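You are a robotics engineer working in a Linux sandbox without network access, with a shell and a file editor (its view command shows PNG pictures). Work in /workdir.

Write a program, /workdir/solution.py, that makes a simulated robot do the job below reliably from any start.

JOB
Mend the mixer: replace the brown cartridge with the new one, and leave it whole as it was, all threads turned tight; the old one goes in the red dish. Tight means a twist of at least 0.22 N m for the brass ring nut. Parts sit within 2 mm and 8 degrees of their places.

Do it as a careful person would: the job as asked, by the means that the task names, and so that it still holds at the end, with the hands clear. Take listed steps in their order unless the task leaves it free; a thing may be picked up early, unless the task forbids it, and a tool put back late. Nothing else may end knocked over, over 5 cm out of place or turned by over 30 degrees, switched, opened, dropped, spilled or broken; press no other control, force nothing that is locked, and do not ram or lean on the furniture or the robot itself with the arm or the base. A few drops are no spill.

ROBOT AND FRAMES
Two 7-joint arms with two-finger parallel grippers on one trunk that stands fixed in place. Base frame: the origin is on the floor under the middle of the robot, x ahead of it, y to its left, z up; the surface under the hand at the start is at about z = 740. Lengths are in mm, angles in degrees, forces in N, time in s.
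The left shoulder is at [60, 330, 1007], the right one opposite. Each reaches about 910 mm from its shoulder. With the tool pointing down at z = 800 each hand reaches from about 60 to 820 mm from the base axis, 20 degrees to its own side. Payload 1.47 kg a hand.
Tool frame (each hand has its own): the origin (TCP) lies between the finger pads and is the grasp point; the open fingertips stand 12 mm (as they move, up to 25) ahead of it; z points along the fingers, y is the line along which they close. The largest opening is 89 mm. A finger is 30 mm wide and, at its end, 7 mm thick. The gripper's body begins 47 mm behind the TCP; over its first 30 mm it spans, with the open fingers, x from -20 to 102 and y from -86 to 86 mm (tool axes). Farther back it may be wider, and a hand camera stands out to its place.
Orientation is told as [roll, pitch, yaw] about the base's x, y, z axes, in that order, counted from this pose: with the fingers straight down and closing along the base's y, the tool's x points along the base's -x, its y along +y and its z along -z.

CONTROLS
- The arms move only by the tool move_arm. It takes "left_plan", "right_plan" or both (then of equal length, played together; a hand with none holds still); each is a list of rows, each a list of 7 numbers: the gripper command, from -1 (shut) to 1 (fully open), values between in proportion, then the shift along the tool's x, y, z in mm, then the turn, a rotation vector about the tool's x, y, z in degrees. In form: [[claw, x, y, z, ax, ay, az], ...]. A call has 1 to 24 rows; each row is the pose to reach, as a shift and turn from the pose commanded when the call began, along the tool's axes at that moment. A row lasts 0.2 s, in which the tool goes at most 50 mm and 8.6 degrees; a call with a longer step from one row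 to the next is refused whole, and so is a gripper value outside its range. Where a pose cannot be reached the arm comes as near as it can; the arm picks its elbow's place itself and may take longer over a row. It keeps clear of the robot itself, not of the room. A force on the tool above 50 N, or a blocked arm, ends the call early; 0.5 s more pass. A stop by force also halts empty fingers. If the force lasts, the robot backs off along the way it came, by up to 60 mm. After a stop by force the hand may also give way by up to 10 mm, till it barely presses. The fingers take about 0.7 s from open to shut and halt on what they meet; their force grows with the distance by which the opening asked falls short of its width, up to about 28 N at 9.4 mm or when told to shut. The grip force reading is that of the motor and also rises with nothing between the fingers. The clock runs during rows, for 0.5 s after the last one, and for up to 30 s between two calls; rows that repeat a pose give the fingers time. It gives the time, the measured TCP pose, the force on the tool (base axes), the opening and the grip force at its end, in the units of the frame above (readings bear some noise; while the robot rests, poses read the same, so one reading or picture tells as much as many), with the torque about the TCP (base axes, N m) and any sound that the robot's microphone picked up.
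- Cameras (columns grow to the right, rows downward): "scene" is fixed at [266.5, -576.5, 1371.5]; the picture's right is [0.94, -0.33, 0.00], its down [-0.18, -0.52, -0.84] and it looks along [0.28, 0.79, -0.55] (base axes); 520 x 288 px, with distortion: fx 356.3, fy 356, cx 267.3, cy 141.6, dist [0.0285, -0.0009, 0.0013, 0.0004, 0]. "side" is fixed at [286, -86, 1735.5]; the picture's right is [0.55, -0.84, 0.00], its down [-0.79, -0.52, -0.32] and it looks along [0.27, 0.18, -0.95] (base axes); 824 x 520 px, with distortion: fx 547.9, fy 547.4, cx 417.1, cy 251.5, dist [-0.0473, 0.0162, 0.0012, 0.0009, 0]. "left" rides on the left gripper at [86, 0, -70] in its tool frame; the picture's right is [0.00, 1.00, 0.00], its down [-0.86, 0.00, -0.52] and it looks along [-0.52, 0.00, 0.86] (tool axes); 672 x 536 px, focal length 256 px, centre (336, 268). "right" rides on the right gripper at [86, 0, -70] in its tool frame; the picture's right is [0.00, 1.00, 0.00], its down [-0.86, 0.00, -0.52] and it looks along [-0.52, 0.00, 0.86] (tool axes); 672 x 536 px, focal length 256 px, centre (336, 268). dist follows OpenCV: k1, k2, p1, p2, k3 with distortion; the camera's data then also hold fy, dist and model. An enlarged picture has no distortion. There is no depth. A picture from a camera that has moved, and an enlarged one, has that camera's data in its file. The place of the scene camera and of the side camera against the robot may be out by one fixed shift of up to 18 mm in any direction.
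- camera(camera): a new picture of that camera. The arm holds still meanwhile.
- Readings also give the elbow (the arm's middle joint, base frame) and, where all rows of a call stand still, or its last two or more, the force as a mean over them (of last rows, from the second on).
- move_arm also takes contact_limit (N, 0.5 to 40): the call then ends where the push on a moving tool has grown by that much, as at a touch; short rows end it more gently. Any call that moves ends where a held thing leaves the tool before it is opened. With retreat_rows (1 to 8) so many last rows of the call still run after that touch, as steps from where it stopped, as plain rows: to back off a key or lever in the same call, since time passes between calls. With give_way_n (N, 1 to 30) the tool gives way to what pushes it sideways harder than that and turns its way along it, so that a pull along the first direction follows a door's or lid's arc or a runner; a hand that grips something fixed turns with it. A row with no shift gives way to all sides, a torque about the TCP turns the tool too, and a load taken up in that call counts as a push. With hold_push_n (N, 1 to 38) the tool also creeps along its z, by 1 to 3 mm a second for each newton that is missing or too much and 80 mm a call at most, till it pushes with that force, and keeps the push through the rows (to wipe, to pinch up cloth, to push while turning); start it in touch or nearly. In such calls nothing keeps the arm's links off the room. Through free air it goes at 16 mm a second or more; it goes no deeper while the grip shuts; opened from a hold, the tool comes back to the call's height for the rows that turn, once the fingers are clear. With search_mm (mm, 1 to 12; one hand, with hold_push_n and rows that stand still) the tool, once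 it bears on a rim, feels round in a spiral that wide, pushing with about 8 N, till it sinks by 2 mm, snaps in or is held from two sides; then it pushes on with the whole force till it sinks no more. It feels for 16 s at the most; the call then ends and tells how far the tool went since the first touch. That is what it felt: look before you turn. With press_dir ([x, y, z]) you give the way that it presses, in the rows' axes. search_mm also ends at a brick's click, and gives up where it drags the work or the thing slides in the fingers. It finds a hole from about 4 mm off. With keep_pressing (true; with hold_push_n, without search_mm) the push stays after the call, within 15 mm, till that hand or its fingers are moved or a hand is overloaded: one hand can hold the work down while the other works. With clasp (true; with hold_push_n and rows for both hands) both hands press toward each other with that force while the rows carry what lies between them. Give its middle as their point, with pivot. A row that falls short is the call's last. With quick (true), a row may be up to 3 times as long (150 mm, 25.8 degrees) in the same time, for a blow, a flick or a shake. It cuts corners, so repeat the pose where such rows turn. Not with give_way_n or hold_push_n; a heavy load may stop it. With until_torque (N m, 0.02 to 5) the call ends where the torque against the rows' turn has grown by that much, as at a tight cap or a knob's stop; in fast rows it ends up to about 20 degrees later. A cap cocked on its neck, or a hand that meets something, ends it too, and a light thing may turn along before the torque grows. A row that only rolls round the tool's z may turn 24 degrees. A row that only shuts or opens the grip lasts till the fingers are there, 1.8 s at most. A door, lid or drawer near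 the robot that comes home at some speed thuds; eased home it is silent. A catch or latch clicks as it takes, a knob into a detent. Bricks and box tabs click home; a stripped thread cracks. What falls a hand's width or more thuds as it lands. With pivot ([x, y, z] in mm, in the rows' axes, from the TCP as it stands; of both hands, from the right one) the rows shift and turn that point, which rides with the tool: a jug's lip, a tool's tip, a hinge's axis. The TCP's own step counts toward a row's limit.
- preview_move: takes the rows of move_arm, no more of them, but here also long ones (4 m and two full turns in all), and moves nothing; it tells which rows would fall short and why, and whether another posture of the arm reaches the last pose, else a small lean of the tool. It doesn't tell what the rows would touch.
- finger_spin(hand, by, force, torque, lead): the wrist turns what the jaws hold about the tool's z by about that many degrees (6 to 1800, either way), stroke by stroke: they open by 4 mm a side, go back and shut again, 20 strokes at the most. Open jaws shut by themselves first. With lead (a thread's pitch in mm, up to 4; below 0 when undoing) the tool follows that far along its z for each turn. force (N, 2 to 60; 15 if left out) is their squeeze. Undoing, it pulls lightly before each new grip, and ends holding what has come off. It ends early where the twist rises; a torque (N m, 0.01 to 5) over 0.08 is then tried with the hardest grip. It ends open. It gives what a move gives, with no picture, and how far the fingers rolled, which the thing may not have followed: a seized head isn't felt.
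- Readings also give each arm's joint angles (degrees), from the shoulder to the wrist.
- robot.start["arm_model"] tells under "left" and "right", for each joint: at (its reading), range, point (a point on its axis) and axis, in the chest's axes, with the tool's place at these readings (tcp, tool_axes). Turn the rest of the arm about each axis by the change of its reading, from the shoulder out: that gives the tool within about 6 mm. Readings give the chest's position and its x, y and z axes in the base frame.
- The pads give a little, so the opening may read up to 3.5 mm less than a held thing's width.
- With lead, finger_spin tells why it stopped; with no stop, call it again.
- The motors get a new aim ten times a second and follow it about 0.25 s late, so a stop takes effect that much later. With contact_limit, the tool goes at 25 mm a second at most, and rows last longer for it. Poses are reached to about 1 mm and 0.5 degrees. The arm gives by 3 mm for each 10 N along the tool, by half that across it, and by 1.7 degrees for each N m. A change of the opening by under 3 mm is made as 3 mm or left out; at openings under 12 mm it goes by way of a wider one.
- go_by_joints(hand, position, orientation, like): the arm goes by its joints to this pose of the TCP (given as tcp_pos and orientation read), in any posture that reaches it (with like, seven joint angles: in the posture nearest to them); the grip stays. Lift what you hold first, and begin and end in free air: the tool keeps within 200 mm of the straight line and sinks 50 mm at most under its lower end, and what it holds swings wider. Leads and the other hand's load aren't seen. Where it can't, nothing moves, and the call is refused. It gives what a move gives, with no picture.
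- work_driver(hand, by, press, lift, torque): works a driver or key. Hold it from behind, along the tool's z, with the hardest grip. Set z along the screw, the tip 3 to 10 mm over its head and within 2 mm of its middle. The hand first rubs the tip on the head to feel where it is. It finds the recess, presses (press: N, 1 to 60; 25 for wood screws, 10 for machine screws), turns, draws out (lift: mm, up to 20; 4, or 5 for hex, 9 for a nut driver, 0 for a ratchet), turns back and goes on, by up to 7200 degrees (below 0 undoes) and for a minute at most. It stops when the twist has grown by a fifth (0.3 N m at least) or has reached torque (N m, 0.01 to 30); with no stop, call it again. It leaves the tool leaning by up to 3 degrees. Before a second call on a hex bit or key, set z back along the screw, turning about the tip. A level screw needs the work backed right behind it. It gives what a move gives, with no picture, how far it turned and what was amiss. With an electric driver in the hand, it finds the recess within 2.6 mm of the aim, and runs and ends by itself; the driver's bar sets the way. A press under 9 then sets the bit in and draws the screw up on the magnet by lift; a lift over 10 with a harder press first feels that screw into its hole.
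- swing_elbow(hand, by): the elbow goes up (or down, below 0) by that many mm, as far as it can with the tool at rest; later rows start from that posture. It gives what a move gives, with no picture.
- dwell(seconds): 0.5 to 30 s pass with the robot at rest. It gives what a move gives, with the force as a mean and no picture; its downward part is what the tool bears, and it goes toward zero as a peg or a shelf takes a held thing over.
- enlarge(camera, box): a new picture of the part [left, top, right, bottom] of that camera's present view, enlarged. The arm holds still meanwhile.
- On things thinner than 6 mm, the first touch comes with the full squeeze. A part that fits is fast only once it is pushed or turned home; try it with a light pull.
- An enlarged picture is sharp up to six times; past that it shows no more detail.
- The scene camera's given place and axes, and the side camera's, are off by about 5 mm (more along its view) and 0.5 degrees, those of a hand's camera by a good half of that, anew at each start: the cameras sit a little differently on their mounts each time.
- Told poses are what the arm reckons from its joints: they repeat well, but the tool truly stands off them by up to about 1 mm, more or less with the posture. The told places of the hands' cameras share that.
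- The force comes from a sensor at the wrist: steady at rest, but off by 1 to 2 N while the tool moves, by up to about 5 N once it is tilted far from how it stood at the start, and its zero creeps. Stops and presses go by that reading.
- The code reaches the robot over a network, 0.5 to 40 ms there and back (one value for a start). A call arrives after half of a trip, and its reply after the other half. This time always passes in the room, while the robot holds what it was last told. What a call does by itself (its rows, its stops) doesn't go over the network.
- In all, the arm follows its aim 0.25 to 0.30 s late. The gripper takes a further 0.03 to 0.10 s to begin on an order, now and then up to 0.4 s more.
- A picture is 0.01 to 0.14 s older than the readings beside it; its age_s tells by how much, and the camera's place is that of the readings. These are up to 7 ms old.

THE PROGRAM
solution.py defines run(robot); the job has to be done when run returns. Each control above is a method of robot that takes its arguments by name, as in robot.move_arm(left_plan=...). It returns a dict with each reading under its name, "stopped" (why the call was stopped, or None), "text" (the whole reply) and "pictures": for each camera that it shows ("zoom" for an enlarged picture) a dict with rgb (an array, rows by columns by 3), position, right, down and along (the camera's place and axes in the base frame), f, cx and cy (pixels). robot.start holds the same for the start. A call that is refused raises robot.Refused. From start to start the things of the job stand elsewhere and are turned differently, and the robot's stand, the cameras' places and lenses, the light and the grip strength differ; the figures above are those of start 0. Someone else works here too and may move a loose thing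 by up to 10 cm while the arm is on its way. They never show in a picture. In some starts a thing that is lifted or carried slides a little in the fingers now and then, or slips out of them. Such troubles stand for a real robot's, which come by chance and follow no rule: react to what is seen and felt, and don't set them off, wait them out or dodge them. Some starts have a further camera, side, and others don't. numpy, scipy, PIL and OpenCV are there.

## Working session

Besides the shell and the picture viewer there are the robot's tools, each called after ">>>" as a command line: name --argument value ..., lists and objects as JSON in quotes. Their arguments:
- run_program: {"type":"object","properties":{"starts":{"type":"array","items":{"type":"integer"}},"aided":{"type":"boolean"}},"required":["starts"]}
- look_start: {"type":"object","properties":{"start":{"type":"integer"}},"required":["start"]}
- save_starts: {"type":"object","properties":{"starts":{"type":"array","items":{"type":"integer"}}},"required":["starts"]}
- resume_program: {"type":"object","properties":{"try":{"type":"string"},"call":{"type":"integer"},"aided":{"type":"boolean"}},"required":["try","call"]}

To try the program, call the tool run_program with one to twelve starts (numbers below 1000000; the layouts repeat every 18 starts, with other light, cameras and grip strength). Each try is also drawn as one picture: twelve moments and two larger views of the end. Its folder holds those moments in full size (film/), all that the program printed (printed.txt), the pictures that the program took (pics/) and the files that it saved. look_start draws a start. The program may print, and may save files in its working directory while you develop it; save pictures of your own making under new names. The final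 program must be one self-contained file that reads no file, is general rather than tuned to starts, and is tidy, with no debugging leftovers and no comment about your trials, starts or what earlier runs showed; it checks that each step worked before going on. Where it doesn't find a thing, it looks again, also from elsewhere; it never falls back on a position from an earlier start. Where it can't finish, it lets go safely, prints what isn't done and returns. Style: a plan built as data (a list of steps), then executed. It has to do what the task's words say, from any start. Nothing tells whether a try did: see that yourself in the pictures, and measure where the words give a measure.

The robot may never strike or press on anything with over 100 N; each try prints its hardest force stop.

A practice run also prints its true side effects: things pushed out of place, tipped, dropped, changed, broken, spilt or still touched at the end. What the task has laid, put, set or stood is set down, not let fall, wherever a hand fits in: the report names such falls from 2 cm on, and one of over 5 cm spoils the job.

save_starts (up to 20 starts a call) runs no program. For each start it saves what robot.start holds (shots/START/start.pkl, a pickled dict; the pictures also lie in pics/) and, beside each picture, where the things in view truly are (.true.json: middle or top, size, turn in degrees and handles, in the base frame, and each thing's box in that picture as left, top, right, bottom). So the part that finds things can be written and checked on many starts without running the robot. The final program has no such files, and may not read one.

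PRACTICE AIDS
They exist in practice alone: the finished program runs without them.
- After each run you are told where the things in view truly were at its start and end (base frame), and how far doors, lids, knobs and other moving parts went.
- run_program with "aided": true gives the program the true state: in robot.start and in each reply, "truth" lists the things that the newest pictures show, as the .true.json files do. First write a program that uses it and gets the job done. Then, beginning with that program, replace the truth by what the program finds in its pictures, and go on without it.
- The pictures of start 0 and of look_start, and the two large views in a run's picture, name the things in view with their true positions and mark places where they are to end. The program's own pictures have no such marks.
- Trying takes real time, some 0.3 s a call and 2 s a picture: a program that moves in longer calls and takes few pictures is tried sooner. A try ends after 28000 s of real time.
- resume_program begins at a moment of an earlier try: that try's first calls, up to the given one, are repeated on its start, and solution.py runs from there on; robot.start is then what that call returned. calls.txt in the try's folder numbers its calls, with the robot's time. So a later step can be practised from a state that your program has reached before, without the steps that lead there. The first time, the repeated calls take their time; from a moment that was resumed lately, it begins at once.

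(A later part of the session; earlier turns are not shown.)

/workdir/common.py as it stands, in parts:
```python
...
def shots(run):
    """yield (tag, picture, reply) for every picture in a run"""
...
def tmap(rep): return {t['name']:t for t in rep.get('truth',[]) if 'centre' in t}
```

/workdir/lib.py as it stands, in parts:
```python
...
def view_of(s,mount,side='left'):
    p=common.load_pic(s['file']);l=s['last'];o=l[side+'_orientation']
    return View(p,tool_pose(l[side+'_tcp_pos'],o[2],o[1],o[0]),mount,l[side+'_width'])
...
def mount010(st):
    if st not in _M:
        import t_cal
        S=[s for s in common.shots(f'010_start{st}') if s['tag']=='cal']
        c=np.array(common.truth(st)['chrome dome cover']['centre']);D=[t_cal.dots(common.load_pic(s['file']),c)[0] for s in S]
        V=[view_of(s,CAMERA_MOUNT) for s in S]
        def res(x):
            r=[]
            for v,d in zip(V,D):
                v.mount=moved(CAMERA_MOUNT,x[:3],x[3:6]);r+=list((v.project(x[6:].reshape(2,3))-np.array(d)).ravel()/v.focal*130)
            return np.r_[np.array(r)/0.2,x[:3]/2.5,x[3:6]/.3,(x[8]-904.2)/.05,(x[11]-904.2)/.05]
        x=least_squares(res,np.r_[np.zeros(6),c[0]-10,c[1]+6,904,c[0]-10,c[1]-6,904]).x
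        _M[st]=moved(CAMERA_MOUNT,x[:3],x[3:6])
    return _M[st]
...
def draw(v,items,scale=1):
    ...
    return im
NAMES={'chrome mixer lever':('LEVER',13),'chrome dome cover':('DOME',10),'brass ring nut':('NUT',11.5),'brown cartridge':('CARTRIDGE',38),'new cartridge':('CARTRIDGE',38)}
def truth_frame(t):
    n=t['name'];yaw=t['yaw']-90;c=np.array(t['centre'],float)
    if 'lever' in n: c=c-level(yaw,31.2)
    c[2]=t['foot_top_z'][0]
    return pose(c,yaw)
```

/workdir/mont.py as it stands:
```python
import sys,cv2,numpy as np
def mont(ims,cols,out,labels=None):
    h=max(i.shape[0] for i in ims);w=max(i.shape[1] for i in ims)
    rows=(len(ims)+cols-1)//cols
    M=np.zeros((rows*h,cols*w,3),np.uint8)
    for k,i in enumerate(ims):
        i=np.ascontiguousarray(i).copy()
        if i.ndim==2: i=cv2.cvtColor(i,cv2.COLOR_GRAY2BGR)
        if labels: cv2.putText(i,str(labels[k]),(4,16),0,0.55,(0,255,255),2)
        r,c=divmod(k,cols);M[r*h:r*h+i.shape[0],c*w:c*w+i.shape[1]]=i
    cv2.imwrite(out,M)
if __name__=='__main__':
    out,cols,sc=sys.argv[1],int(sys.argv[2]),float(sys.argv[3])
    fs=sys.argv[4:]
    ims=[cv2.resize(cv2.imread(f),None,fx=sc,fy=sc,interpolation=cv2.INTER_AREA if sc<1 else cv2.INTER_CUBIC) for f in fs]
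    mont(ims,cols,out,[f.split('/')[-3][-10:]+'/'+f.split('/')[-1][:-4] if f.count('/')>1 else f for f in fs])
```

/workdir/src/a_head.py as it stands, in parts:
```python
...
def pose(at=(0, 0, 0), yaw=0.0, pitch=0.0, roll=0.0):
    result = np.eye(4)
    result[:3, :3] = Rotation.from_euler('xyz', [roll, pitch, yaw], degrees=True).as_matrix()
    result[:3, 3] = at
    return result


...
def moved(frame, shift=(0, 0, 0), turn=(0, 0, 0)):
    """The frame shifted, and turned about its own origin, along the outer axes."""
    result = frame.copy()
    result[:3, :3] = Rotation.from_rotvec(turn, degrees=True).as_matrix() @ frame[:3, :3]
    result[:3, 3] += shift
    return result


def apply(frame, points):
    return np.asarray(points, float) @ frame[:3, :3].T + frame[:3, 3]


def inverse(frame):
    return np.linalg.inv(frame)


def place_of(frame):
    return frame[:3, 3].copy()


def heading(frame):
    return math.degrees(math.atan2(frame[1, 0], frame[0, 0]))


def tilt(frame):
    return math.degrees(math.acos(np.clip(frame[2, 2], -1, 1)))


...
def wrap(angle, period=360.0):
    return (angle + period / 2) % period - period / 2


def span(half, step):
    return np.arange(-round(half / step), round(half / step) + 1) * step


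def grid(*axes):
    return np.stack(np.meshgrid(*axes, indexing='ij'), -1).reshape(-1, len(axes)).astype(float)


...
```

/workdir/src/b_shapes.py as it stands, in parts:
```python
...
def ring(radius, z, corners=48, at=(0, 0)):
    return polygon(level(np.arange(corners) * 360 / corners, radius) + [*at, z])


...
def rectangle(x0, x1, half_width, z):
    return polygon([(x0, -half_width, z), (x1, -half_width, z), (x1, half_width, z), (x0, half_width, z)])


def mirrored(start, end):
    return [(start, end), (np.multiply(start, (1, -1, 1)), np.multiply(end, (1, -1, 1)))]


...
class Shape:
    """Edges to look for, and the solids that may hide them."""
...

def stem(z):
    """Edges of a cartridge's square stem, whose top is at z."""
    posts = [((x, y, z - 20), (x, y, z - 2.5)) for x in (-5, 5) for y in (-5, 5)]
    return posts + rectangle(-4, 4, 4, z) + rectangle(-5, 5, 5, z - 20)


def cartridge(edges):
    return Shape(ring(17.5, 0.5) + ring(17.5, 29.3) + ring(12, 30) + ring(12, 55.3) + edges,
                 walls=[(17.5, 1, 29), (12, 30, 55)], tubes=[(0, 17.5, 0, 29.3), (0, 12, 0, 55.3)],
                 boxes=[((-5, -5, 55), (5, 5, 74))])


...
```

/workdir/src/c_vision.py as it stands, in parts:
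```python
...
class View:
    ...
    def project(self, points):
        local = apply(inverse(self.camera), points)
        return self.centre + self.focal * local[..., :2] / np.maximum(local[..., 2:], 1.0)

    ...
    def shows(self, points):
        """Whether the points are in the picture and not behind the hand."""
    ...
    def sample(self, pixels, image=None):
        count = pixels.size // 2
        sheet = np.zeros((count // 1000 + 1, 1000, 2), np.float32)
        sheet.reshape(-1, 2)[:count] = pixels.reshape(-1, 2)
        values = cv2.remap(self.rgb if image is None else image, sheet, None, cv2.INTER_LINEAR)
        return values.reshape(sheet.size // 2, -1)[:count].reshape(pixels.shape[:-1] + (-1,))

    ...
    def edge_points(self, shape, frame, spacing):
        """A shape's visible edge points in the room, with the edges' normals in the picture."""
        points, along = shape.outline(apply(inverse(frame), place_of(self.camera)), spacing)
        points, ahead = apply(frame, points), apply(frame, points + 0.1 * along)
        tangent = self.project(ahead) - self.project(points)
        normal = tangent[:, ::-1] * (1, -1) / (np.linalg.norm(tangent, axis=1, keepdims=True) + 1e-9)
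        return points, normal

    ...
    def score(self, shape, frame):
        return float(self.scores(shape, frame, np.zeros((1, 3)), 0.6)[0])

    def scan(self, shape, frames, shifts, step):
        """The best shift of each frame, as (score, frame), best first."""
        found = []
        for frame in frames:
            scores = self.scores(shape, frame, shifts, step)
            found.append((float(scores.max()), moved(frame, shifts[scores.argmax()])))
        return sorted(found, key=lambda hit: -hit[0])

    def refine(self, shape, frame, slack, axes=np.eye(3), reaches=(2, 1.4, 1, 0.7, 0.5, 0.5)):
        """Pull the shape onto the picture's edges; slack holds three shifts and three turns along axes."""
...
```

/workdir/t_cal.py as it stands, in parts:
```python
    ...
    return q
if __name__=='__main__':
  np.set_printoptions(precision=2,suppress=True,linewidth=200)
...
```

```bash
cd /workdir; cat > t7.py <<'E'
from lib import *
AX=pickle.load(open('ax.pkl','rb'))
def sharp(v,sh,f,img):
    P,n=v.edge_points(sh,f,.7);k=v.shows(P);P,n=P[k],n[k];p=v.project(P)
    return np.sqrt(np.linalg.norm(v.sample(p+n,img)-v.sample(p-n,img),axis=-1)).mean()
def tune(make,th,items,slack,steps=(.4,.2,.1),ths=None):
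    th=np.array(th,float);imgs=[cv2.GaussianBlur(np.log(v.rgb+25),(0,0),1.0) for v,f in items];F=[f for v,f in items]
    for st in steps:
      for rep in range(2):
        F=[v.refine(make(*th),f0,slack) for (v,f0),f in zip(items,F)]
        for k in range(len(th)):
            c=[]
            for d in (-2,-1,0,1,2):
                t=th.copy();t[k]+=d*st*(ths[k] if ths else 1);sh=make(*t)
                c.append((sum(sharp(v,sh,f,i) for (v,_),f,i in zip(items,F,imgs)),t))
            th=max(c,key=lambda x:x[0])[1]
    print(make.__name__,th,'score',np.array([v.score(make(*th),f) for (v,_),f in zip(items,F)]))
    print('  d',np.array([place_of(f)-place_of(f0) for (v,f0),f in zip(items,F)]).T,np.array([wrap(heading(f)-heading(f0)) for (v,f0),f in zip(items,F)]))
    return [draw(v,[(make(*th),f)]) for (v,_),f in zip(items,F)]
def get(tag,sts=(1,5,9,12,13),cam='zoom'):
    for st in sts:
        A=common.shots(f'010_start{st}')
        for k,s in enumerate(A):
            if s['tag']==tag: yield st,s,view_of(s if cam=='zoom' else A[k-1],mount010(st))
if __name__=='__main__':
    def mouth(r1,r2,z2,r3,z3): return Shape(ring(r1,0)+ring(r2,z2)+ring(r3,z3),tubes=[(21.2,24.5,-50,0)])
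    o=tune(mouth,(21,24.3,-.4,17.8,-9.2),[(v,pose(AX[st]+(0,0,RIM),180)) for st,s,v in get('bore')],(5,5,.02,.01,.01,.01))
    def block(x0,x1,w,z): return Shape(rectangle(x0,x1,w,z),tubes=[(0, 26, -80, 47)], boxes=[((0, -14, -60), (115, 14, 47))])
    o2=tune(block,(-60,108,60,-80),[(v,pose(AX[st]+(0,0,RIM),180)) for st,s,v in get('cal',(1,12),'left')],(.02,.02,.02,.01,.01,1),steps=(1,.5,.2))
    def cart(rb,zb,rb2,rn,zn,rn2,rk,wk,s1,s2,zs,rk0):
        return Shape(ring(rb,.5)+ring(rb,zb)+ring(rb2,30)+ring(rn,30)+ring(rn,zn)+ring(rn2,56)+[((x, y, 56), (x, y, zs)) for x in (-s1, s1) for y in (-s1, s1)]+rectangle(-s2,s2,s2,76)+rectangle(-s1,s1,s1,56)+mirrored((rk,wk,1),(rk,wk,29))+[((rk0,-wk,30),(rk0,wk,30))],walls=[(rb,1,29),(rn,30,55)],tubes=[(0,rb,0,29.3),(0,rn,0,55.3)],boxes=[((-5,-5,55),(5,5,74)),((16,-wk,0),(rk,wk,30))])
    o3=tune(cart,(17.5,29,16.5,12,55,11,19.5,4,5,4,73,16.5),[(v,truth_frame(common.tmap(s['rep'])['brown cartridge'])) for st,s,v in get('near brown cartridge',(1,4,5,8,12,13))],(5,5,.1,.05,.05,3))
    def lever(w,z,x1): return Shape(ring(20.5,26)+ring(22.5,24)+ring(2.8, 26.2, 12, DOTS[0, :2]) + ring(2.8, 26.2, 12, DOTS[1, :2])+mirrored((24,w,z),(80,w,z))+[((x1,-8,z),(x1,8,z))],tubes=HUB.tubes,boxes=[((20,-10,15),(84,10,25))])
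    o4=tune(lever,(10,22,85),[(v,pose(AX[st]+(0,0,878),180)) for st,s,v in get('cal',(1,12),'left')],(1,1,.1,.05,.05,.3))
    mont([o[0],o2[1],o3[0],o3[2],o4[1],o4[5]],3,'v/m.png')
E
time python t7.py
```

```text
mouth [20.4 22.7 -3.2 18.  -9.5] score [0.92 0.93 0.91 0.91 0.92]
  d [[-0.39 -0.35 -0.49 -0.78 -0.1 ]
 [ 0.31  0.26  1.07  0.22 -0.25]
 [ 0.    0.   -0.   -0.    0.  ]] [-0.  0. -0.  0.  0.]
block [-60.  109.5  60.  -82.8] score [0.68 0.82 0.71 0.82 0.75 0.64 0.69 0.85 0.73 0.85 0.75 0.62]
  d [[ 0.   -0.01 -0.    0.   -0.    0.    0.    0.01 -0.01 -0.01  0.01  0.  ]
 [ 0.01  0.   -0.01 -0.01 -0.   -0.   -0.01 -0.01  0.01  0.    0.01 -0.01]
 [ 0.    0.    0.    0.    0.    0.    0.   -0.    0.   -0.   -0.    0.  ]] [ 0.07  0.16  0.14  0.41  0.16  0.22  0.47  0.27  0.04  0.37 -0.13  0.45]
cart [17.5 28.8 17.  12.  54.8 11.1 18.1  4.   5.1  3.9 70.8 16.1] score [0.8  0.76 0.76 0.78 0.81 0.77]
  d [[ 1.09  0.15  0.97  1.74  0.66  0.33]
 [ 0.93 -0.33  1.06  0.62  0.98  0.59]
 [ 0.01  0.01  0.   -0.02 -0.04 -0.01]] [-0.16 -0.37  0.27 -0.1  -0.06  0.15]
lever [10.  22.8 83.8] score [0.72 0.75 0.77 0.7  0.62 0.63 0.71 0.73 0.77 0.7  0.59 0.68]
  d [[-0.23  0.29  0.14 -0.04  0.21  0.33 -0.87  0.31  0.08 -0.18  0.06  0.07]
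 [-0.18 -0.28  0.02 -0.34  0.13 -0.14 -0.12 -0.28  0.07  0.25  0.22 -0.07]
 [-0.07  0.03  0.01  0.06  0.02  0.   -0.1   0.02 -0.03  0.02  0.01 -0.01]] [ 0.09 -0.25  0.25  0.37  0.21  0.19  0.28  0.05  0.12  0.46  0.21  0.59]
real	0m30.748s
user	0m30.324s
sys	0m0.564s
```

View /workdir/v/m.png

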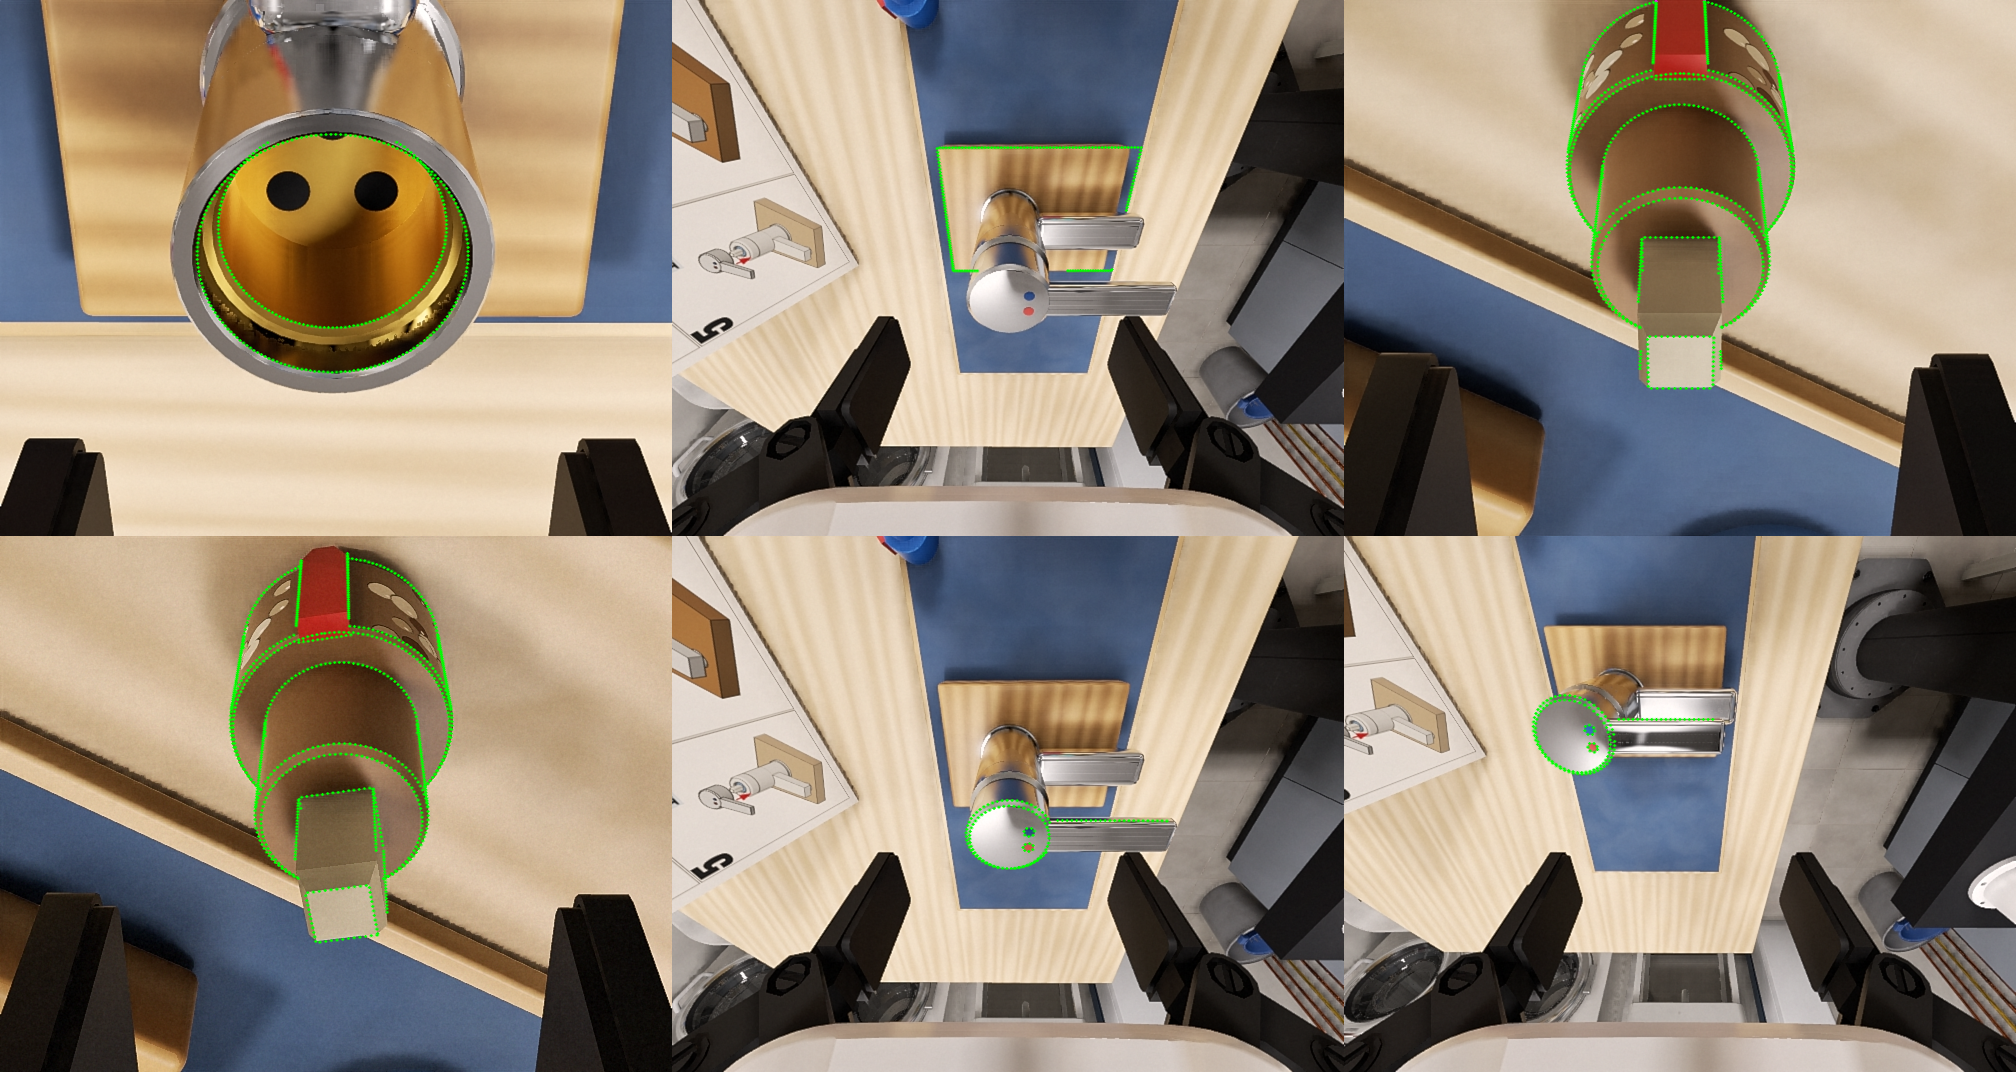

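```bash
cd /workdir; cat > t8.py <<'E'
from t7 import *
def mouth(r1,z1,r2,z2,r3,z3): return Shape(ring(r1,z1)+ring(r2,z2)+ring(r3,z3))
o=tune(mouth,(20.8,-.3,24.4,-.4,23.8,0),[(v,pose(AX[st]+(0,0,RIM),180)) for st,s,v in get('bore')],(5,5,.02,.01,.01,.01),steps=(.1,.05))
def block(x0,x1,w,z): return Shape(rectangle(x0,x1,w,z),tubes=[(0, 26, -80, 47)], boxes=[((0, -14, -60), (115, 14, 47))])
o2=tune(block,(-60,96,60,-83),[(v,pose(AX[st]+(0,0,RIM),180)) for st,s,v in get('cal',(1,12),'left')],(.02,.02,.02,.01,.01,1),steps=(1,.5,.2))
def dome(r1,r2,z2,r3,z3): return Shape(ring(r1,20)+ring(r2,z2)+ring(r3,z3),tubes=[(14,24.5,0,16),(14,22,0,20)])
o3=tune(dome,(13.4,22,20,24.5,16.4),[(v,truth_frame(common.tmap(s['rep'])['chrome dome cover'])) for st,s,v in get('near chrome dome cover',(1,5,8,12,13))],(5,5,.02,.01,.01,.01),steps=(.2,.1))
def nut(r1,r2,z): return Shape(ring(r1,z,12)+ring(r2,z,12))
o4=tune(nut,(13,19.5,23),[(v,truth_frame(common.tmap(s['rep'])['brass ring nut'])) for st,s,v in get('near brass ring nut',(1,5,8,12,13))],(5,5,.02,.01,.01,5),steps=(.2,.1))
def dish(a,b,z,t): return Shape(rectangle(-a,a,b,z)+rectangle(-a+t,a-t,b-t,z))
o5=tune(dish,(55,45,22,3),[(v,pose(AX[st]+(-52,-212,BOARD),0)) for st,s,v in list(get('survey',(1,5,9,12),'left'))+list(get('bore',(1,5,9,12),'left'))],(1,1,.02,.01,.01,1),steps=(1,.5))
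mont([o[0],o2[1],o3[0],o4[2],o5[1],o5[5]],3,'v/m.png')
E
time python t8.py
```

```text
mouth [20.5  -0.5  24.4  -0.35 24.    0.3 ] score [0.9  0.9  0.89 0.89 0.89]
  d [[-0.15 -0.25 -0.25 -0.52  0.16]
 [ 0.28  0.26  1.05  0.16 -0.23]
 [-0.    0.   -0.   -0.    0.  ]] [ 0.  0.  0. -0. -0.]
block [-59.8 100.3  60.  -82.6] score [0.86 0.86 0.78 0.86 0.77 0.74 0.87 0.88 0.8  0.89 0.77 0.74]
  d [[-0.   -0.01 -0.01  0.01  0.    0.   -0.    0.01 -0.01 -0.01  0.01  0.01]
 [ 0.01  0.   -0.01 -0.01 -0.01  0.   -0.02 -0.01  0.01  0.    0.01 -0.01]
 [ 0.    0.    0.    0.    0.   -0.    0.   -0.    0.   -0.   -0.    0.  ]] [ 0.15  0.2   0.15  0.28  0.11  0.27  0.4   0.27  0.06  0.32 -0.14  0.65]
dome [13.4 22.  19.5 24.5 15.8] score [0.92 0.91 0.91 0.91]
  d [[-0.35 -0.47 -0.36 -0.15]
 [-0.31 -0.43  0.23 -0.68]
 [-0.    0.   -0.    0.  ]] [ 0. -0.  0. -0.]
nut [12.6 19.7 23. ] score [0.97 0.97 0.97 0.96 0.96]
  d [[-0.87 -0.06  1.48 -0.05 -0.68]
 [ 0.22 -0.13 -0.18 -0.7  -0.84]
 [ 0.    0.    0.   -0.    0.  ]] [ 0.03 -0.1  -0.84  0.39 -0.32]
dish [54.  44.  20.5  0. ] score [0.85 0.86 0.82 0.85 0.88 0.89 0.87 0.86]
  d [[-0.05 -0.71 -0.4  -1.49 -0.65 -0.46  0.91 -1.06]
 [ 0.84 -1.36  0.99  0.48  0.67 -1.32 -0.1  -0.81]
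 [-0.01 -0.   -0.01 -0.01 -0.   -0.   -0.01 -0.  ]] [ 0.05 -0.04  0.26  0.14  0.13 -0.19  0.23  0.28]
real	0m20.022s
user	0m19.468s
sys	0m0.565s
```

View /workdir/v/m.png

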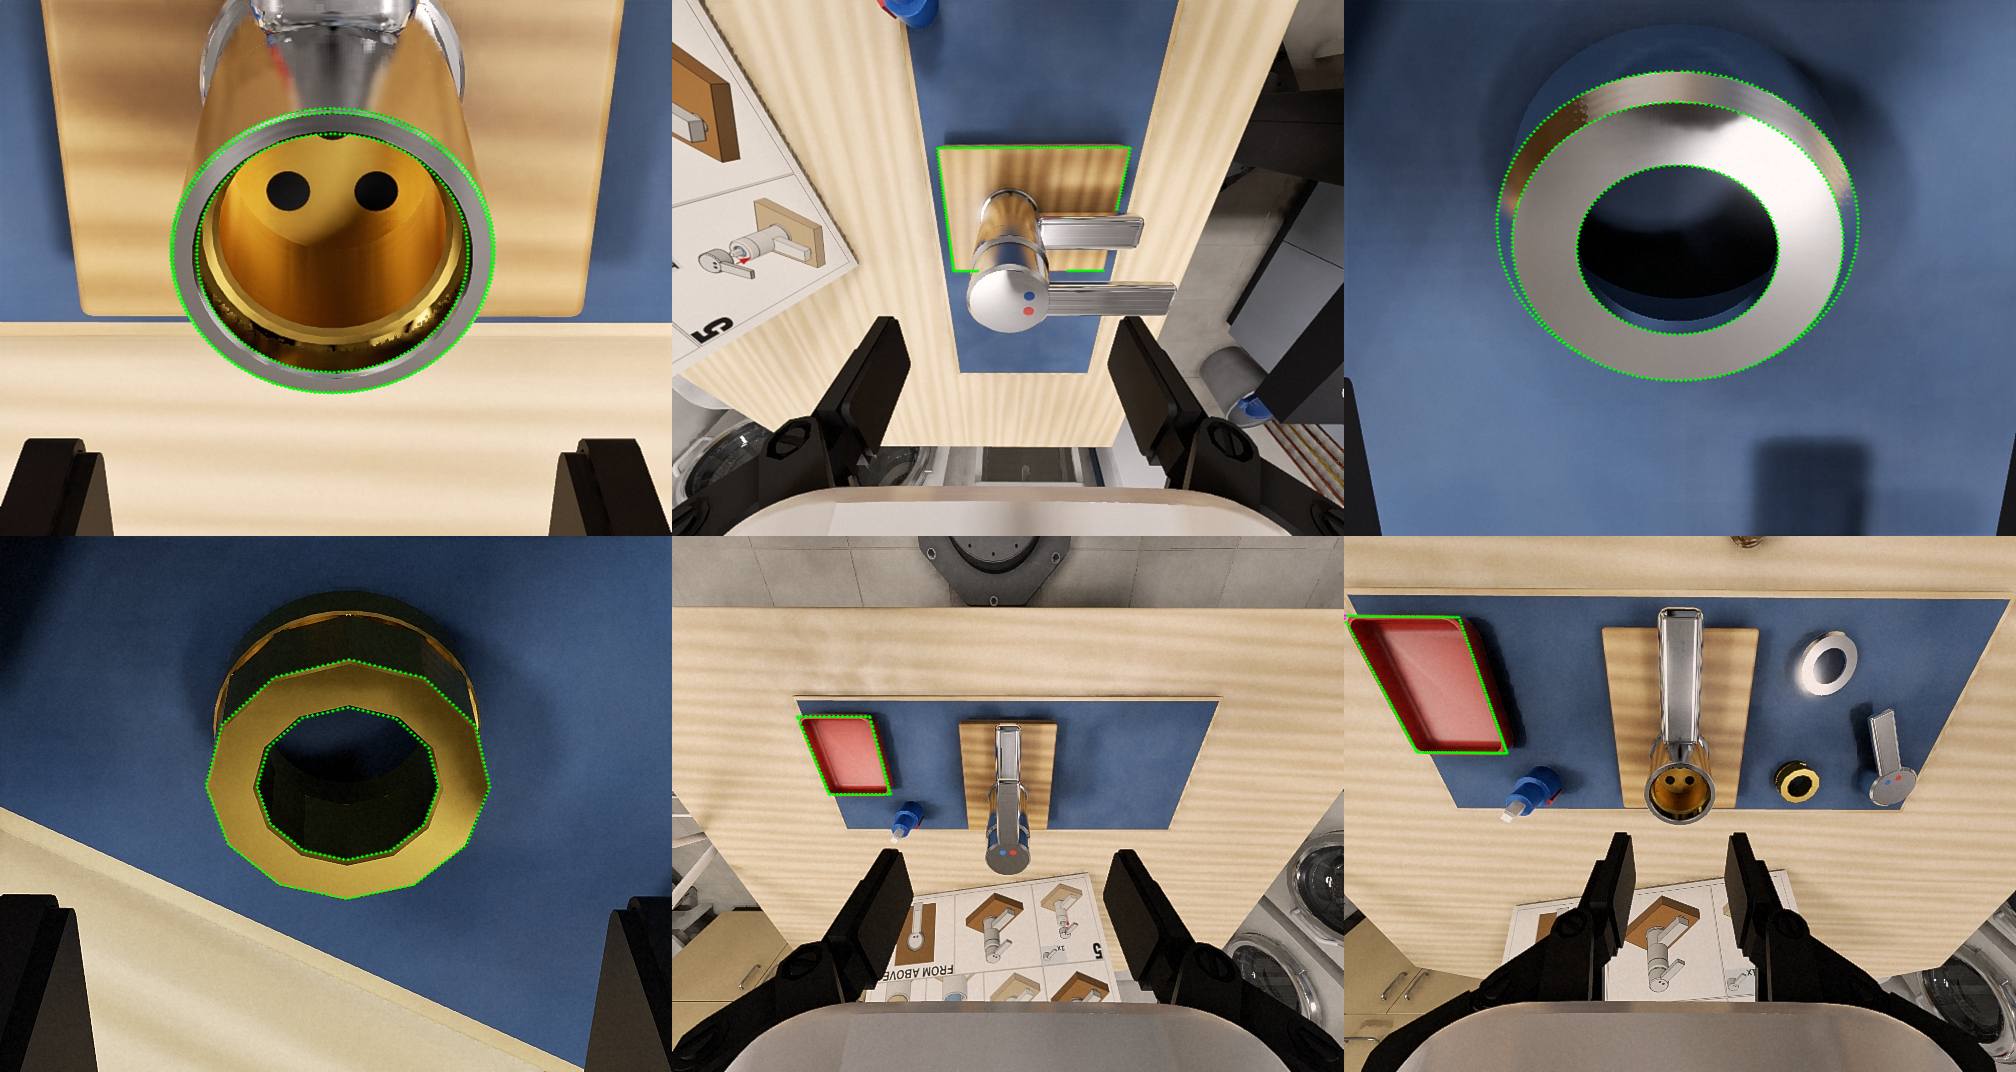

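```bash
cd /workdir; python - <<'E'
s=open('src/b_shapes.py').read()
s=s[:s.index("def stem(z):")]+'''def cartridge(edges, walls=(), boxes=()):
    rings = ring(17.5, 0.5) + ring(17.5, 28.9) + ring(12, 30) + ring(12, 54.9) + ring(11.1, 56)
    return Shape(rings + edges, [(17.5, 1, 29), (12, 30, 55), *walls], [(0, 17.5, 0, 29.3), (0, 12, 0, 55.3)],
                 [((-5, -5, 55), (5, 5, 74)), *boxes])


DOTS = np.array([(10, -5, 26.2), (10, 5, 26.2)])      # the lever's red dot and its blue dot
STEM = (rectangle(-5, 5, 5, 56) + rectangle(-3.9, 3.9, 3.9, 76)
        + [((x, y, 56), (x, y, 72)) for x in (-5, 5) for y in (-5, 5)])
KEY = mirrored((19, 4, 1), (19, 4, 29)) + [((16.2, -4, 30), (16.2, 4, 30))]
HUB = Shape(ring(20.5, 26) + ring(22.5, 24), tubes=[(0, 22.5, 0, 24), (0, 20.5, 0, 26)])
LEVER = Shape(HUB.edges + ring(2.8, DOTS[0, 2], 12, DOTS[0, :2]) + ring(2.8, DOTS[1, 2], 12, DOTS[1, :2])
              + mirrored((24, 10, 22.8), (82, 10, 22.8)), tubes=HUB.tubes, boxes=[((18, -8, 15), (84, 8, 25))])
DOME = Shape(ring(13.4, 20) + ring(22, 19.7) + ring(24.5, 16), tubes=[(14, 24.5, 0, 16), (14, 22, 0, 19.7)])
NUT = Shape(ring(12.8, 23, 12) + ring(19.6, 23, 12))
ROUND_NUT = Shape(ring(12.5, 23) + ring(19.2, 23))
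CARTRIDGE = cartridge(STEM + KEY, boxes=[((16, -4, 0), (19, 4, 30))])
ROUND_CARTRIDGE = cartridge([], walls=[(5.8, 57, 75)])
MOUTH = Shape(ring(20.6, -0.4) + ring(24.5, -0.5), tubes=[(0, 11, -10, 38)])
BLOCK = Shape(rectangle(-60, 100, 60, -82.6), tubes=[(0, 26, -80, 20)], boxes=[((0, -14, -60), (115, 14, -15))])
DISH = Shape(rectangle(-54, 54, 44, 21))


@dataclass
class Kind:
    """What is known of a kind of part."""
    shape: Shape
    rough: Shape          # the same from all sides, for the first search
    period: float         # the turn after which it looks alike; 0 if it is round
    radius: float
    height: float
    width: float          # the opening that the jaws read when they hold it
    hold: float           # the TCP's height over its foot when it is held
    seat: float           # its foot's height over the tap's rim when it is home
    clear: float          # the same when it is lifted clear of the tap


LEVER_KIND = Kind(LEVER, HUB, 360, 22.5, 26, 44.8, 28, 21, 43)
DOME_KIND = Kind(DOME, DOME, 0, 24.5, 20, 47.2, 28.5, 0, 43)
NUT_KIND = Kind(NUT, ROUND_NUT, 30, 20, 23, 38.6, 31, -8, 43)
CARTRIDGE_KIND = Kind(CARTRIDGE, ROUND_CARTRIDGE, 360, 19, 76, 24, 66, -38, 6)


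'''
open('src/b_shapes.py','w').write(s)
E
cat > src/d_find.py <<'E'
def redness(rgb):
    return (rgb[..., 0] - np.maximum(rgb[..., 1], rgb[..., 2])) / (rgb.sum(-1) + 40)


def warmth(rgb):
    return (rgb[..., 0] - rgb[..., 2]) / (rgb.sum(-1) + 40)


def find_in_hand(view, kind, expected):
    """Where a held part is, given where it would be had it not slid; as (score, pose)."""
    axes = view.tool[:3, :3]
    spins = span(12, 6) if kind.period else [0]
    frames = [moved(expected @ pose(yaw=spin), turn=axes[:, 1] * swing) for spin in spins for swing in span(12, 4)]
    middle = (0, 0, kind.height * 0.75)
    frames = [moved(frame, apply(expected, middle) - apply(frame, middle)) for frame in frames]
    shifts = grid(span(8, 1), span(1, 1), span(9, 1)) @ axes.T
    fits = [view.refine(kind.shape, frame, (5, 1, 5, 1, 5, 5), axes)
            for _, frame in view.scan(kind.shape, frames, shifts, 1)[:4]]
    return max(((view.score(kind.shape, fit), fit) for fit in fits), key=lambda hit: hit[0])


E
cat >> lib.py <<'E'
KINDS={'chrome mixer lever':LEVER_KIND,'chrome dome cover':DOME_KIND,'brass ring nut':NUT_KIND,'brown cartridge':CARTRIDGE_KIND,'new cartridge':CARTRIDGE_KIND}
E
cat > t9.py <<'E'
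from lib import *
import time
ims=[];lab=[]
for st in (1,5,9,12,17):
    for s in common.shots(f'010_start{st}'):
        if not s['tag'].startswith('held') or s['last']['left_width']<10: continue
        n=s['tag'][5:];k=KINDS[n];v=view_of(s,mount010(st));t=common.tmap(s['rep']).get(n)
        if not t: continue
        hold={'chrome mixer lever':28,'chrome dome cover':30,'brass ring nut':35.5,'brown cartridge':66}[n]
        exp=v.tool@pose((0,0,hold))@np.diag([1,-1,-1,1.])
        t0=time.time();sc,f=find_in_hand(v,k,exp);dt=time.time()-t0
        c=apply(f,(31.2 if 'lever' in n else 0,0,k.height/2))
        h=inverse(exp)@f
        print(st,s['i'],n[-9:],'%.2f'%sc,'rel',place_of(h),Rotation.from_matrix(h[:3,:3]).as_rotvec(degrees=True),'err',c-t['centre'],'dyaw %.1f'%wrap(heading(f)+90-t['yaw'],k.period or 1e-9),'tilt %.1f'%tilt(f),t['tilt'],'%.1fs'%dt)
        if t['tilt']>1 or sc<.6: ims.append(draw(v,[(k.shape,f)],.6));lab.append(f"{st} {s['i']} {sc:.2f}")
mont(ims[:20],5,'v/m.png',lab)
E
time python t9.py
```

```text
1 35 xer lever 0.73 rel [ 0.15  0.07 -0.49] [-0.01  0.55  0.32] err [ 0.   -0.07 -1.14] dyaw 0.2 tilt 0.5 0 0.9s
1 39 xer lever 0.82 rel [-0.02  0.06 -0.6 ] [-0.06  0.69  0.27] err [ 0.09  0.32 -0.18] dyaw 0.4 tilt 0.7 0 0.9s
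1 52 ome cover 0.69 rel [-0.8  -0.06 -0.75] [-0.38  0.2   0.6 ] err [-0.24  0.06 -0.35] dyaw -0.0 tilt 0.3 0 0.4s
1 56 ome cover 0.83 rel [-0.63 -0.04 -0.62] [-0.34  0.09  0.34] err [-0.3  -0.68 -0.12] dyaw -0.0 tilt 0.3 0 0.4s
1 108  ring nut 0.78 rel [-0.25 -0.07 -5.92] [-0.26  0.65  0.6 ] err [ 0.47 -0.09 -0.32] dyaw 0.8 tilt 0.8 0 0.6s
1 112  ring nut 0.91 rel [-0.9  -0.06 -6.41] [-0.15  1.17  1.01] err [ 0.75  1.61 -1.21] dyaw 1.0 tilt 1.4 0 0.6s
1 125 cartridge 0.78 rel [-0.38 -0.18 -0.46] [-0.26 -0.12  0.15] err [ 0.91 -0.74 -0.06] dyaw 0.3 tilt 0.3 0 1.3s
1 129 cartridge 0.75 rel [-0.46 -0.27 -0.46] [-0.35 -0.02  0.23] err [ 0.94  0.49 -0.06] dyaw 0.3 tilt 0.2 0 1.3s
1 149 cartridge 0.74 rel [-1.43 -0.1  -1.31] [-0.14 -0.26  0.46] err [ 1.36  1.05 -0.11] dyaw 0.3 tilt 0.4 0 1.3s
1 153 cartridge 0.79 rel [-1.58 -0.05 -1.73] [-0.12 -0.12  5.59] err [ 1.16 -0.42 -0.62] dyaw -0.1 tilt 0.1 0 1.3s
1 169  ring nut 0.95 rel [-1.43 -0.12 -0.48] [-0.4   1.65 -0.49] err [ 0.11  0.82 -0.79] dyaw -0.5 tilt 1.7 0 0.7s
1 173  ring nut 0.77 rel [-1.36  0.   -0.47] [-0.11  1.43  0.71] err [ 0.83  0.02 -1.78] dyaw 1.1 tilt 1.3 0 0.7s
1 213 ome cover 0.83 rel [-0.4  -0.08 -0.18] [-0.67  0.6   0.34] err [-0.66 -0.32 -0.18] dyaw 0.0 tilt 0.8 1 0.5s
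1 217 ome cover 0.71 rel [-0.38 -0.12 -0.19] [-0.77  0.6   0.71] err [-0.36 -0.35 -0.19] dyaw 0.0 tilt 0.8 0 0.5s
1 233 xer lever 0.80 rel [-0.93  0.   -0.21] [-0.25  0.59  0.44] err [-0.28 -0.22 -0.38] dyaw 0.5 tilt 0.6 0 1.0s
1 237 xer lever 0.73 rel [-0.67  0.05 -0.08] [-0.12  0.37  0.49] err [-0.61  0.05 -0.09] dyaw -0.2 tilt 0.5 0 1.0s
5 35 xer lever 0.75 rel [-0.3  -0.09  0.6 ] [ 0.08  0.89 -0.12] err [-0.4   0.52  0.41] dyaw -0.0 tilt 0.9 0 1.0s
5 39 xer lever 0.83 rel [-0.48 -0.05  0.44] [ 0.17  0.98 -0.18] err [ 0.12  0.83 -0.15] dyaw -0.3 tilt 1.1 0 1.0s
5 52 ome cover 0.71 rel [ 0.52 -0.06  1.  ] [ 0.22  0.45 -0.49] err [-0.4   0.56  0.7 ] dyaw -0.0 tilt 0.4 0 0.5s
5 56 ome cover 0.80 rel [ 0.79 -0.06  1.16] [0.23 0.24 0.08] err [ 0.08 -0.52  1.06] dyaw 0.0 tilt 0.5 0 0.4s
5 101  ring nut 0.79 rel [-0.83  0.01 -4.96] [0.25 1.43 0.5 ] err [ 0.69 -0.16  0.03] dyaw 0.5 tilt 1.8 0 0.5s
5 105  ring nut 0.91 rel [-1.   -0.1  -5.12] [-0.1   1.63 -0.88] err [ 1.18  1.14 -0.12] dyaw -0.9 tilt 1.9 0 0.5s
5 118 cartridge 0.76 rel [-0.17  0.08 -0.27] [0.2  0.43 6.58] err [0.48 0.28 0.33] dyaw -0.3 tilt 0.4 0 1.0s
5 122 cartridge 0.78 rel [ 0.06 -0.13 -1.43] [0.   0.27 9.07] err [1.01 0.25 0.07] dyaw -0.0 tilt 0.4 0 1.0s
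5 141 cartridge 0.76 rel [-1.76 -0.24  0.49] [-0.15  0.27  9.47] err [1.25 0.41 0.28] dyaw 0.6 tilt 0.1 0 1.0s
5 145 cartridge 0.78 rel [-1.71 -0.15  0.61] [-0.08  0.43  8.66] err [1.43 0.23 0.41] dyaw -0.3 tilt 0.4 0 1.0s
5 161  ring nut 0.95 rel [-0.82 -0.11 -0.28] [-0.05  1.79 -0.71] err [0.71 0.39 0.01] dyaw -0.7 tilt 1.8 0 0.5s
5 165  ring nut 0.79 rel [-0.71 -0.01 -0.23] [0.26 1.56 0.83] err [ 1.1   0.49 -0.43] dyaw 1.1 tilt 1.6 0 0.5s
5 205 ome cover 0.82 rel [ 0.2  -0.02  0.56] [ 0.27  0.39 -0.46] err [ 0.1  -0.11  0.46] dyaw -0.0 tilt 0.4 0 0.4s
5 209 ome cover 0.71 rel [ 0.51 -0.07  0.7 ] [0.19 0.22 0.27] err [0.25 0.23 1.  ] dyaw -0.0 tilt 0.4 0 0.4s
5 226 xer lever 0.80 rel [-0.66 -0.05  0.33] [ 0.29  1.21 -0.13] err [ 0.12  0.25 -0.13] dyaw -0.4 tilt 1.2 0 1.0s
5 230 xer lever 0.76 rel [-0.87 -0.05  0.27] [ 0.21  4.3  -0.39] err [-0.7   0.23 -0.43] dyaw -0.4 tilt 4.7 4 1.0s
9 35 xer lever 0.79 rel [-0.45 -0.01 -0.42] [-0.15  0.63 -0.02] err [-0.18  0.46 -1.6 ] dyaw 0.2 tilt 0.3 0 1.0s
9 39 xer lever 0.81 rel [-1.78  0.03 -0.89] [-0.07  5.47 -1.42] err [ 0.6  -1.09 -0.72] dyaw 0.5 tilt 5.5 5 1.0s
9 52 ome cover 0.71 rel [-0.42  0.02  0.33] [0.22 0.21 0.28] err [-0.15  0.22 -0.07] dyaw -0.0 tilt 0.1 0 0.4s
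9 56 ome cover 0.79 rel [-0.19  0.01 -2.22] [-0.01  0.24 -0.07] err [-0.16  0.35 -0.52] dyaw -0.0 tilt 0.4 0 0.4s
9 108  ring nut 0.77 rel [-1.82 -0.03 -2.54] [-0.16  1.59  1.32] err [ 0.55  0.55 -1.74] dyaw 1.3 tilt 1.7 0 0.6s
9 125 cartridge 0.76 rel [ 1.38  0.   -0.3 ] [ 0.03 -0.3   2.06] err [ 1.32 -0.29 -0.8 ] dyaw 0.4 tilt 0.3 0 1.3s
9 129 cartridge 0.80 rel [ 1.15 -0.05 -0.24] [-0.02 -0.05  2.18] err [ 0.86  0.26 -0.54] dyaw 0.3 tilt 0.2 0 1.5s
9 148 cartridge 0.76 rel [-0.5  -0.2  -0.22] [-0.21 -0.07  2.4 ] err [ 0.56  1.12 -0.43] dyaw 0.4 tilt 0.2 0 1.5s
12 35 xer lever 0.78 rel [-0.53 -0.11 -0.13] [0.05 0.1  0.05] err [ 0.59 -0.41 -1.23] dyaw 0.2 tilt 0.1 0 1.1s
12 39 xer lever 0.84 rel [-0.83 -0.04 -0.33] [0.16 0.48 0.02] err [ 0.99  0.39 -0.9 ] dyaw -0.2 tilt 0.8 0 1.0s
12 52 ome cover 0.72 rel [ 0.11 -0.05 -1.  ] [ 0.18 -0.1  -0.11] err [ 0.07 -0.05 -0.8 ] dyaw 0.0 tilt 0.2 0 0.5s
12 56 ome cover 0.80 rel [ 0.18 -0.02 -0.91] [ 0.22 -0.16  0.04] err [ 0.79 -0.21 -0.61] dyaw 0.0 tilt 0.3 0 0.4s
12 100  ring nut 0.79 rel [-1.81 -0.03 -2.07] [-0.02  0.94  0.48] err [ 1.72 -0.13 -1.57] dyaw 0.6 tilt 0.9 0 0.6s
12 104  ring nut 0.93 rel [-1.69 -0.08 -1.94] [-0.12  1.08  0.21] err [ 0.98  0.91 -1.44] dyaw 0.3 tilt 1.2 0 0.7s
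12 117 cartridge 0.71 rel [ 0.07  0.21 -1.6 ] [ 0.35 -0.78  0.4 ] err [ 1.7  -0.07 -1.41] dyaw 0.3 tilt 0.9 0 1.6s
12 121 cartridge 0.74 rel [-0.09  0.1  -1.47] [ 0.25 -0.53  0.47] err [ 1.87  1.54 -0.88] dyaw 0.1 tilt 0.5 0 1.3s
12 140 cartridge 0.71 rel [-1.8  -0.17 -0.89] [-0.11 -0.67 -0.18] err [ 1.48  1.43 -1.1 ] dyaw -0.2 tilt 0.8 0 1.1s
12 144 cartridge 0.76 rel [-2.03 -0.18 -1.13] [-0.11 -0.6  -0.06] err [ 1.73 -0.14 -0.93] dyaw 0.1 tilt 0.6 0 1.3s
12 160  ring nut 0.95 rel [-0.96 -0.14 -2.04] [-0.01  1.12  0.7 ] err [ 1.28  0.74 -2.14] dyaw 0.5 tilt 1.4 0 0.5s
12 164  ring nut 0.80 rel [-0.93  0.01 -2.18] [0.22 0.77 0.76] err [ 1.02  0.39 -1.78] dyaw -0.0 tilt 0.9 0 0.5s
12 204 ome cover 0.84 rel [-0.88 -0.07 -1.05] [-0.03 -0.02  0.39] err [ 0.05 -0.01 -0.65] dyaw 0.0 tilt 0.3 0 0.3s
12 208 ome cover 0.72 rel [-0.53 -0.11 -0.81] [-0.1  -0.29 -0.04] err [-0.06 -0.3  -0.11] dyaw -0.0 tilt 0.4 0 0.4s
12 224 xer lever 0.80 rel [-0.35 -0.1  -0.58] [0.12 0.74 0.07] err [ 0.44  0.84 -0.97] dyaw -0.2 tilt 0.5 0 1.0s
12 228 xer lever 0.73 rel [-0.12 -0.08 -0.49] [0.14 0.31 0.07] err [ 0.9   0.19 -0.85] dyaw -0.2 tilt 0.1 0 0.9s
17 35 xer lever 0.78 rel [-0.22  0.02 -0.88] [ 0.02  0.86 -0.22] err [ 0.17 -0.09 -0.74] dyaw -0.2 tilt 0.7 0 0.9s
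17 39 xer lever 0.81 rel [-0.33  0.02 -0.93] [-0.01  1.06 -0.29] err [ 0.44  0.56 -1.11] dyaw -0.5 tilt 1.1 0 0.7s
17 52 ome cover 0.70 rel [ 0.46 -0.02 -0.04] [-0.1   0.09 -0.36] err [-0.34 -0.27 -0.24] dyaw 0.0 tilt 0.2 0 0.4s
17 56 ome cover 0.82 rel [ 0.25 -0.01 -0.16] [-0.15  0.27 -0.32] err [-0.26 -0.11 -0.56] dyaw 0.0 tilt 0.2 0 0.3s
17 125 cartridge 0.29 rel [ 7.87 -0.    6.1 ] [-0.14 -8.18  0.14] err [-2.   -0.22 60.81] dyaw 0.0 tilt 8.3 0 1.1s
17 148 cartridge 0.39 rel [6.14 0.54 3.2 ] [  1.14  -3.27 -21.62] err [-2.77 -1.92  2.94] dyaw 7.2 tilt 3.5 0 1.0s
real	0m52.822s
user	0m54.562s
sys	0m1.150s
```

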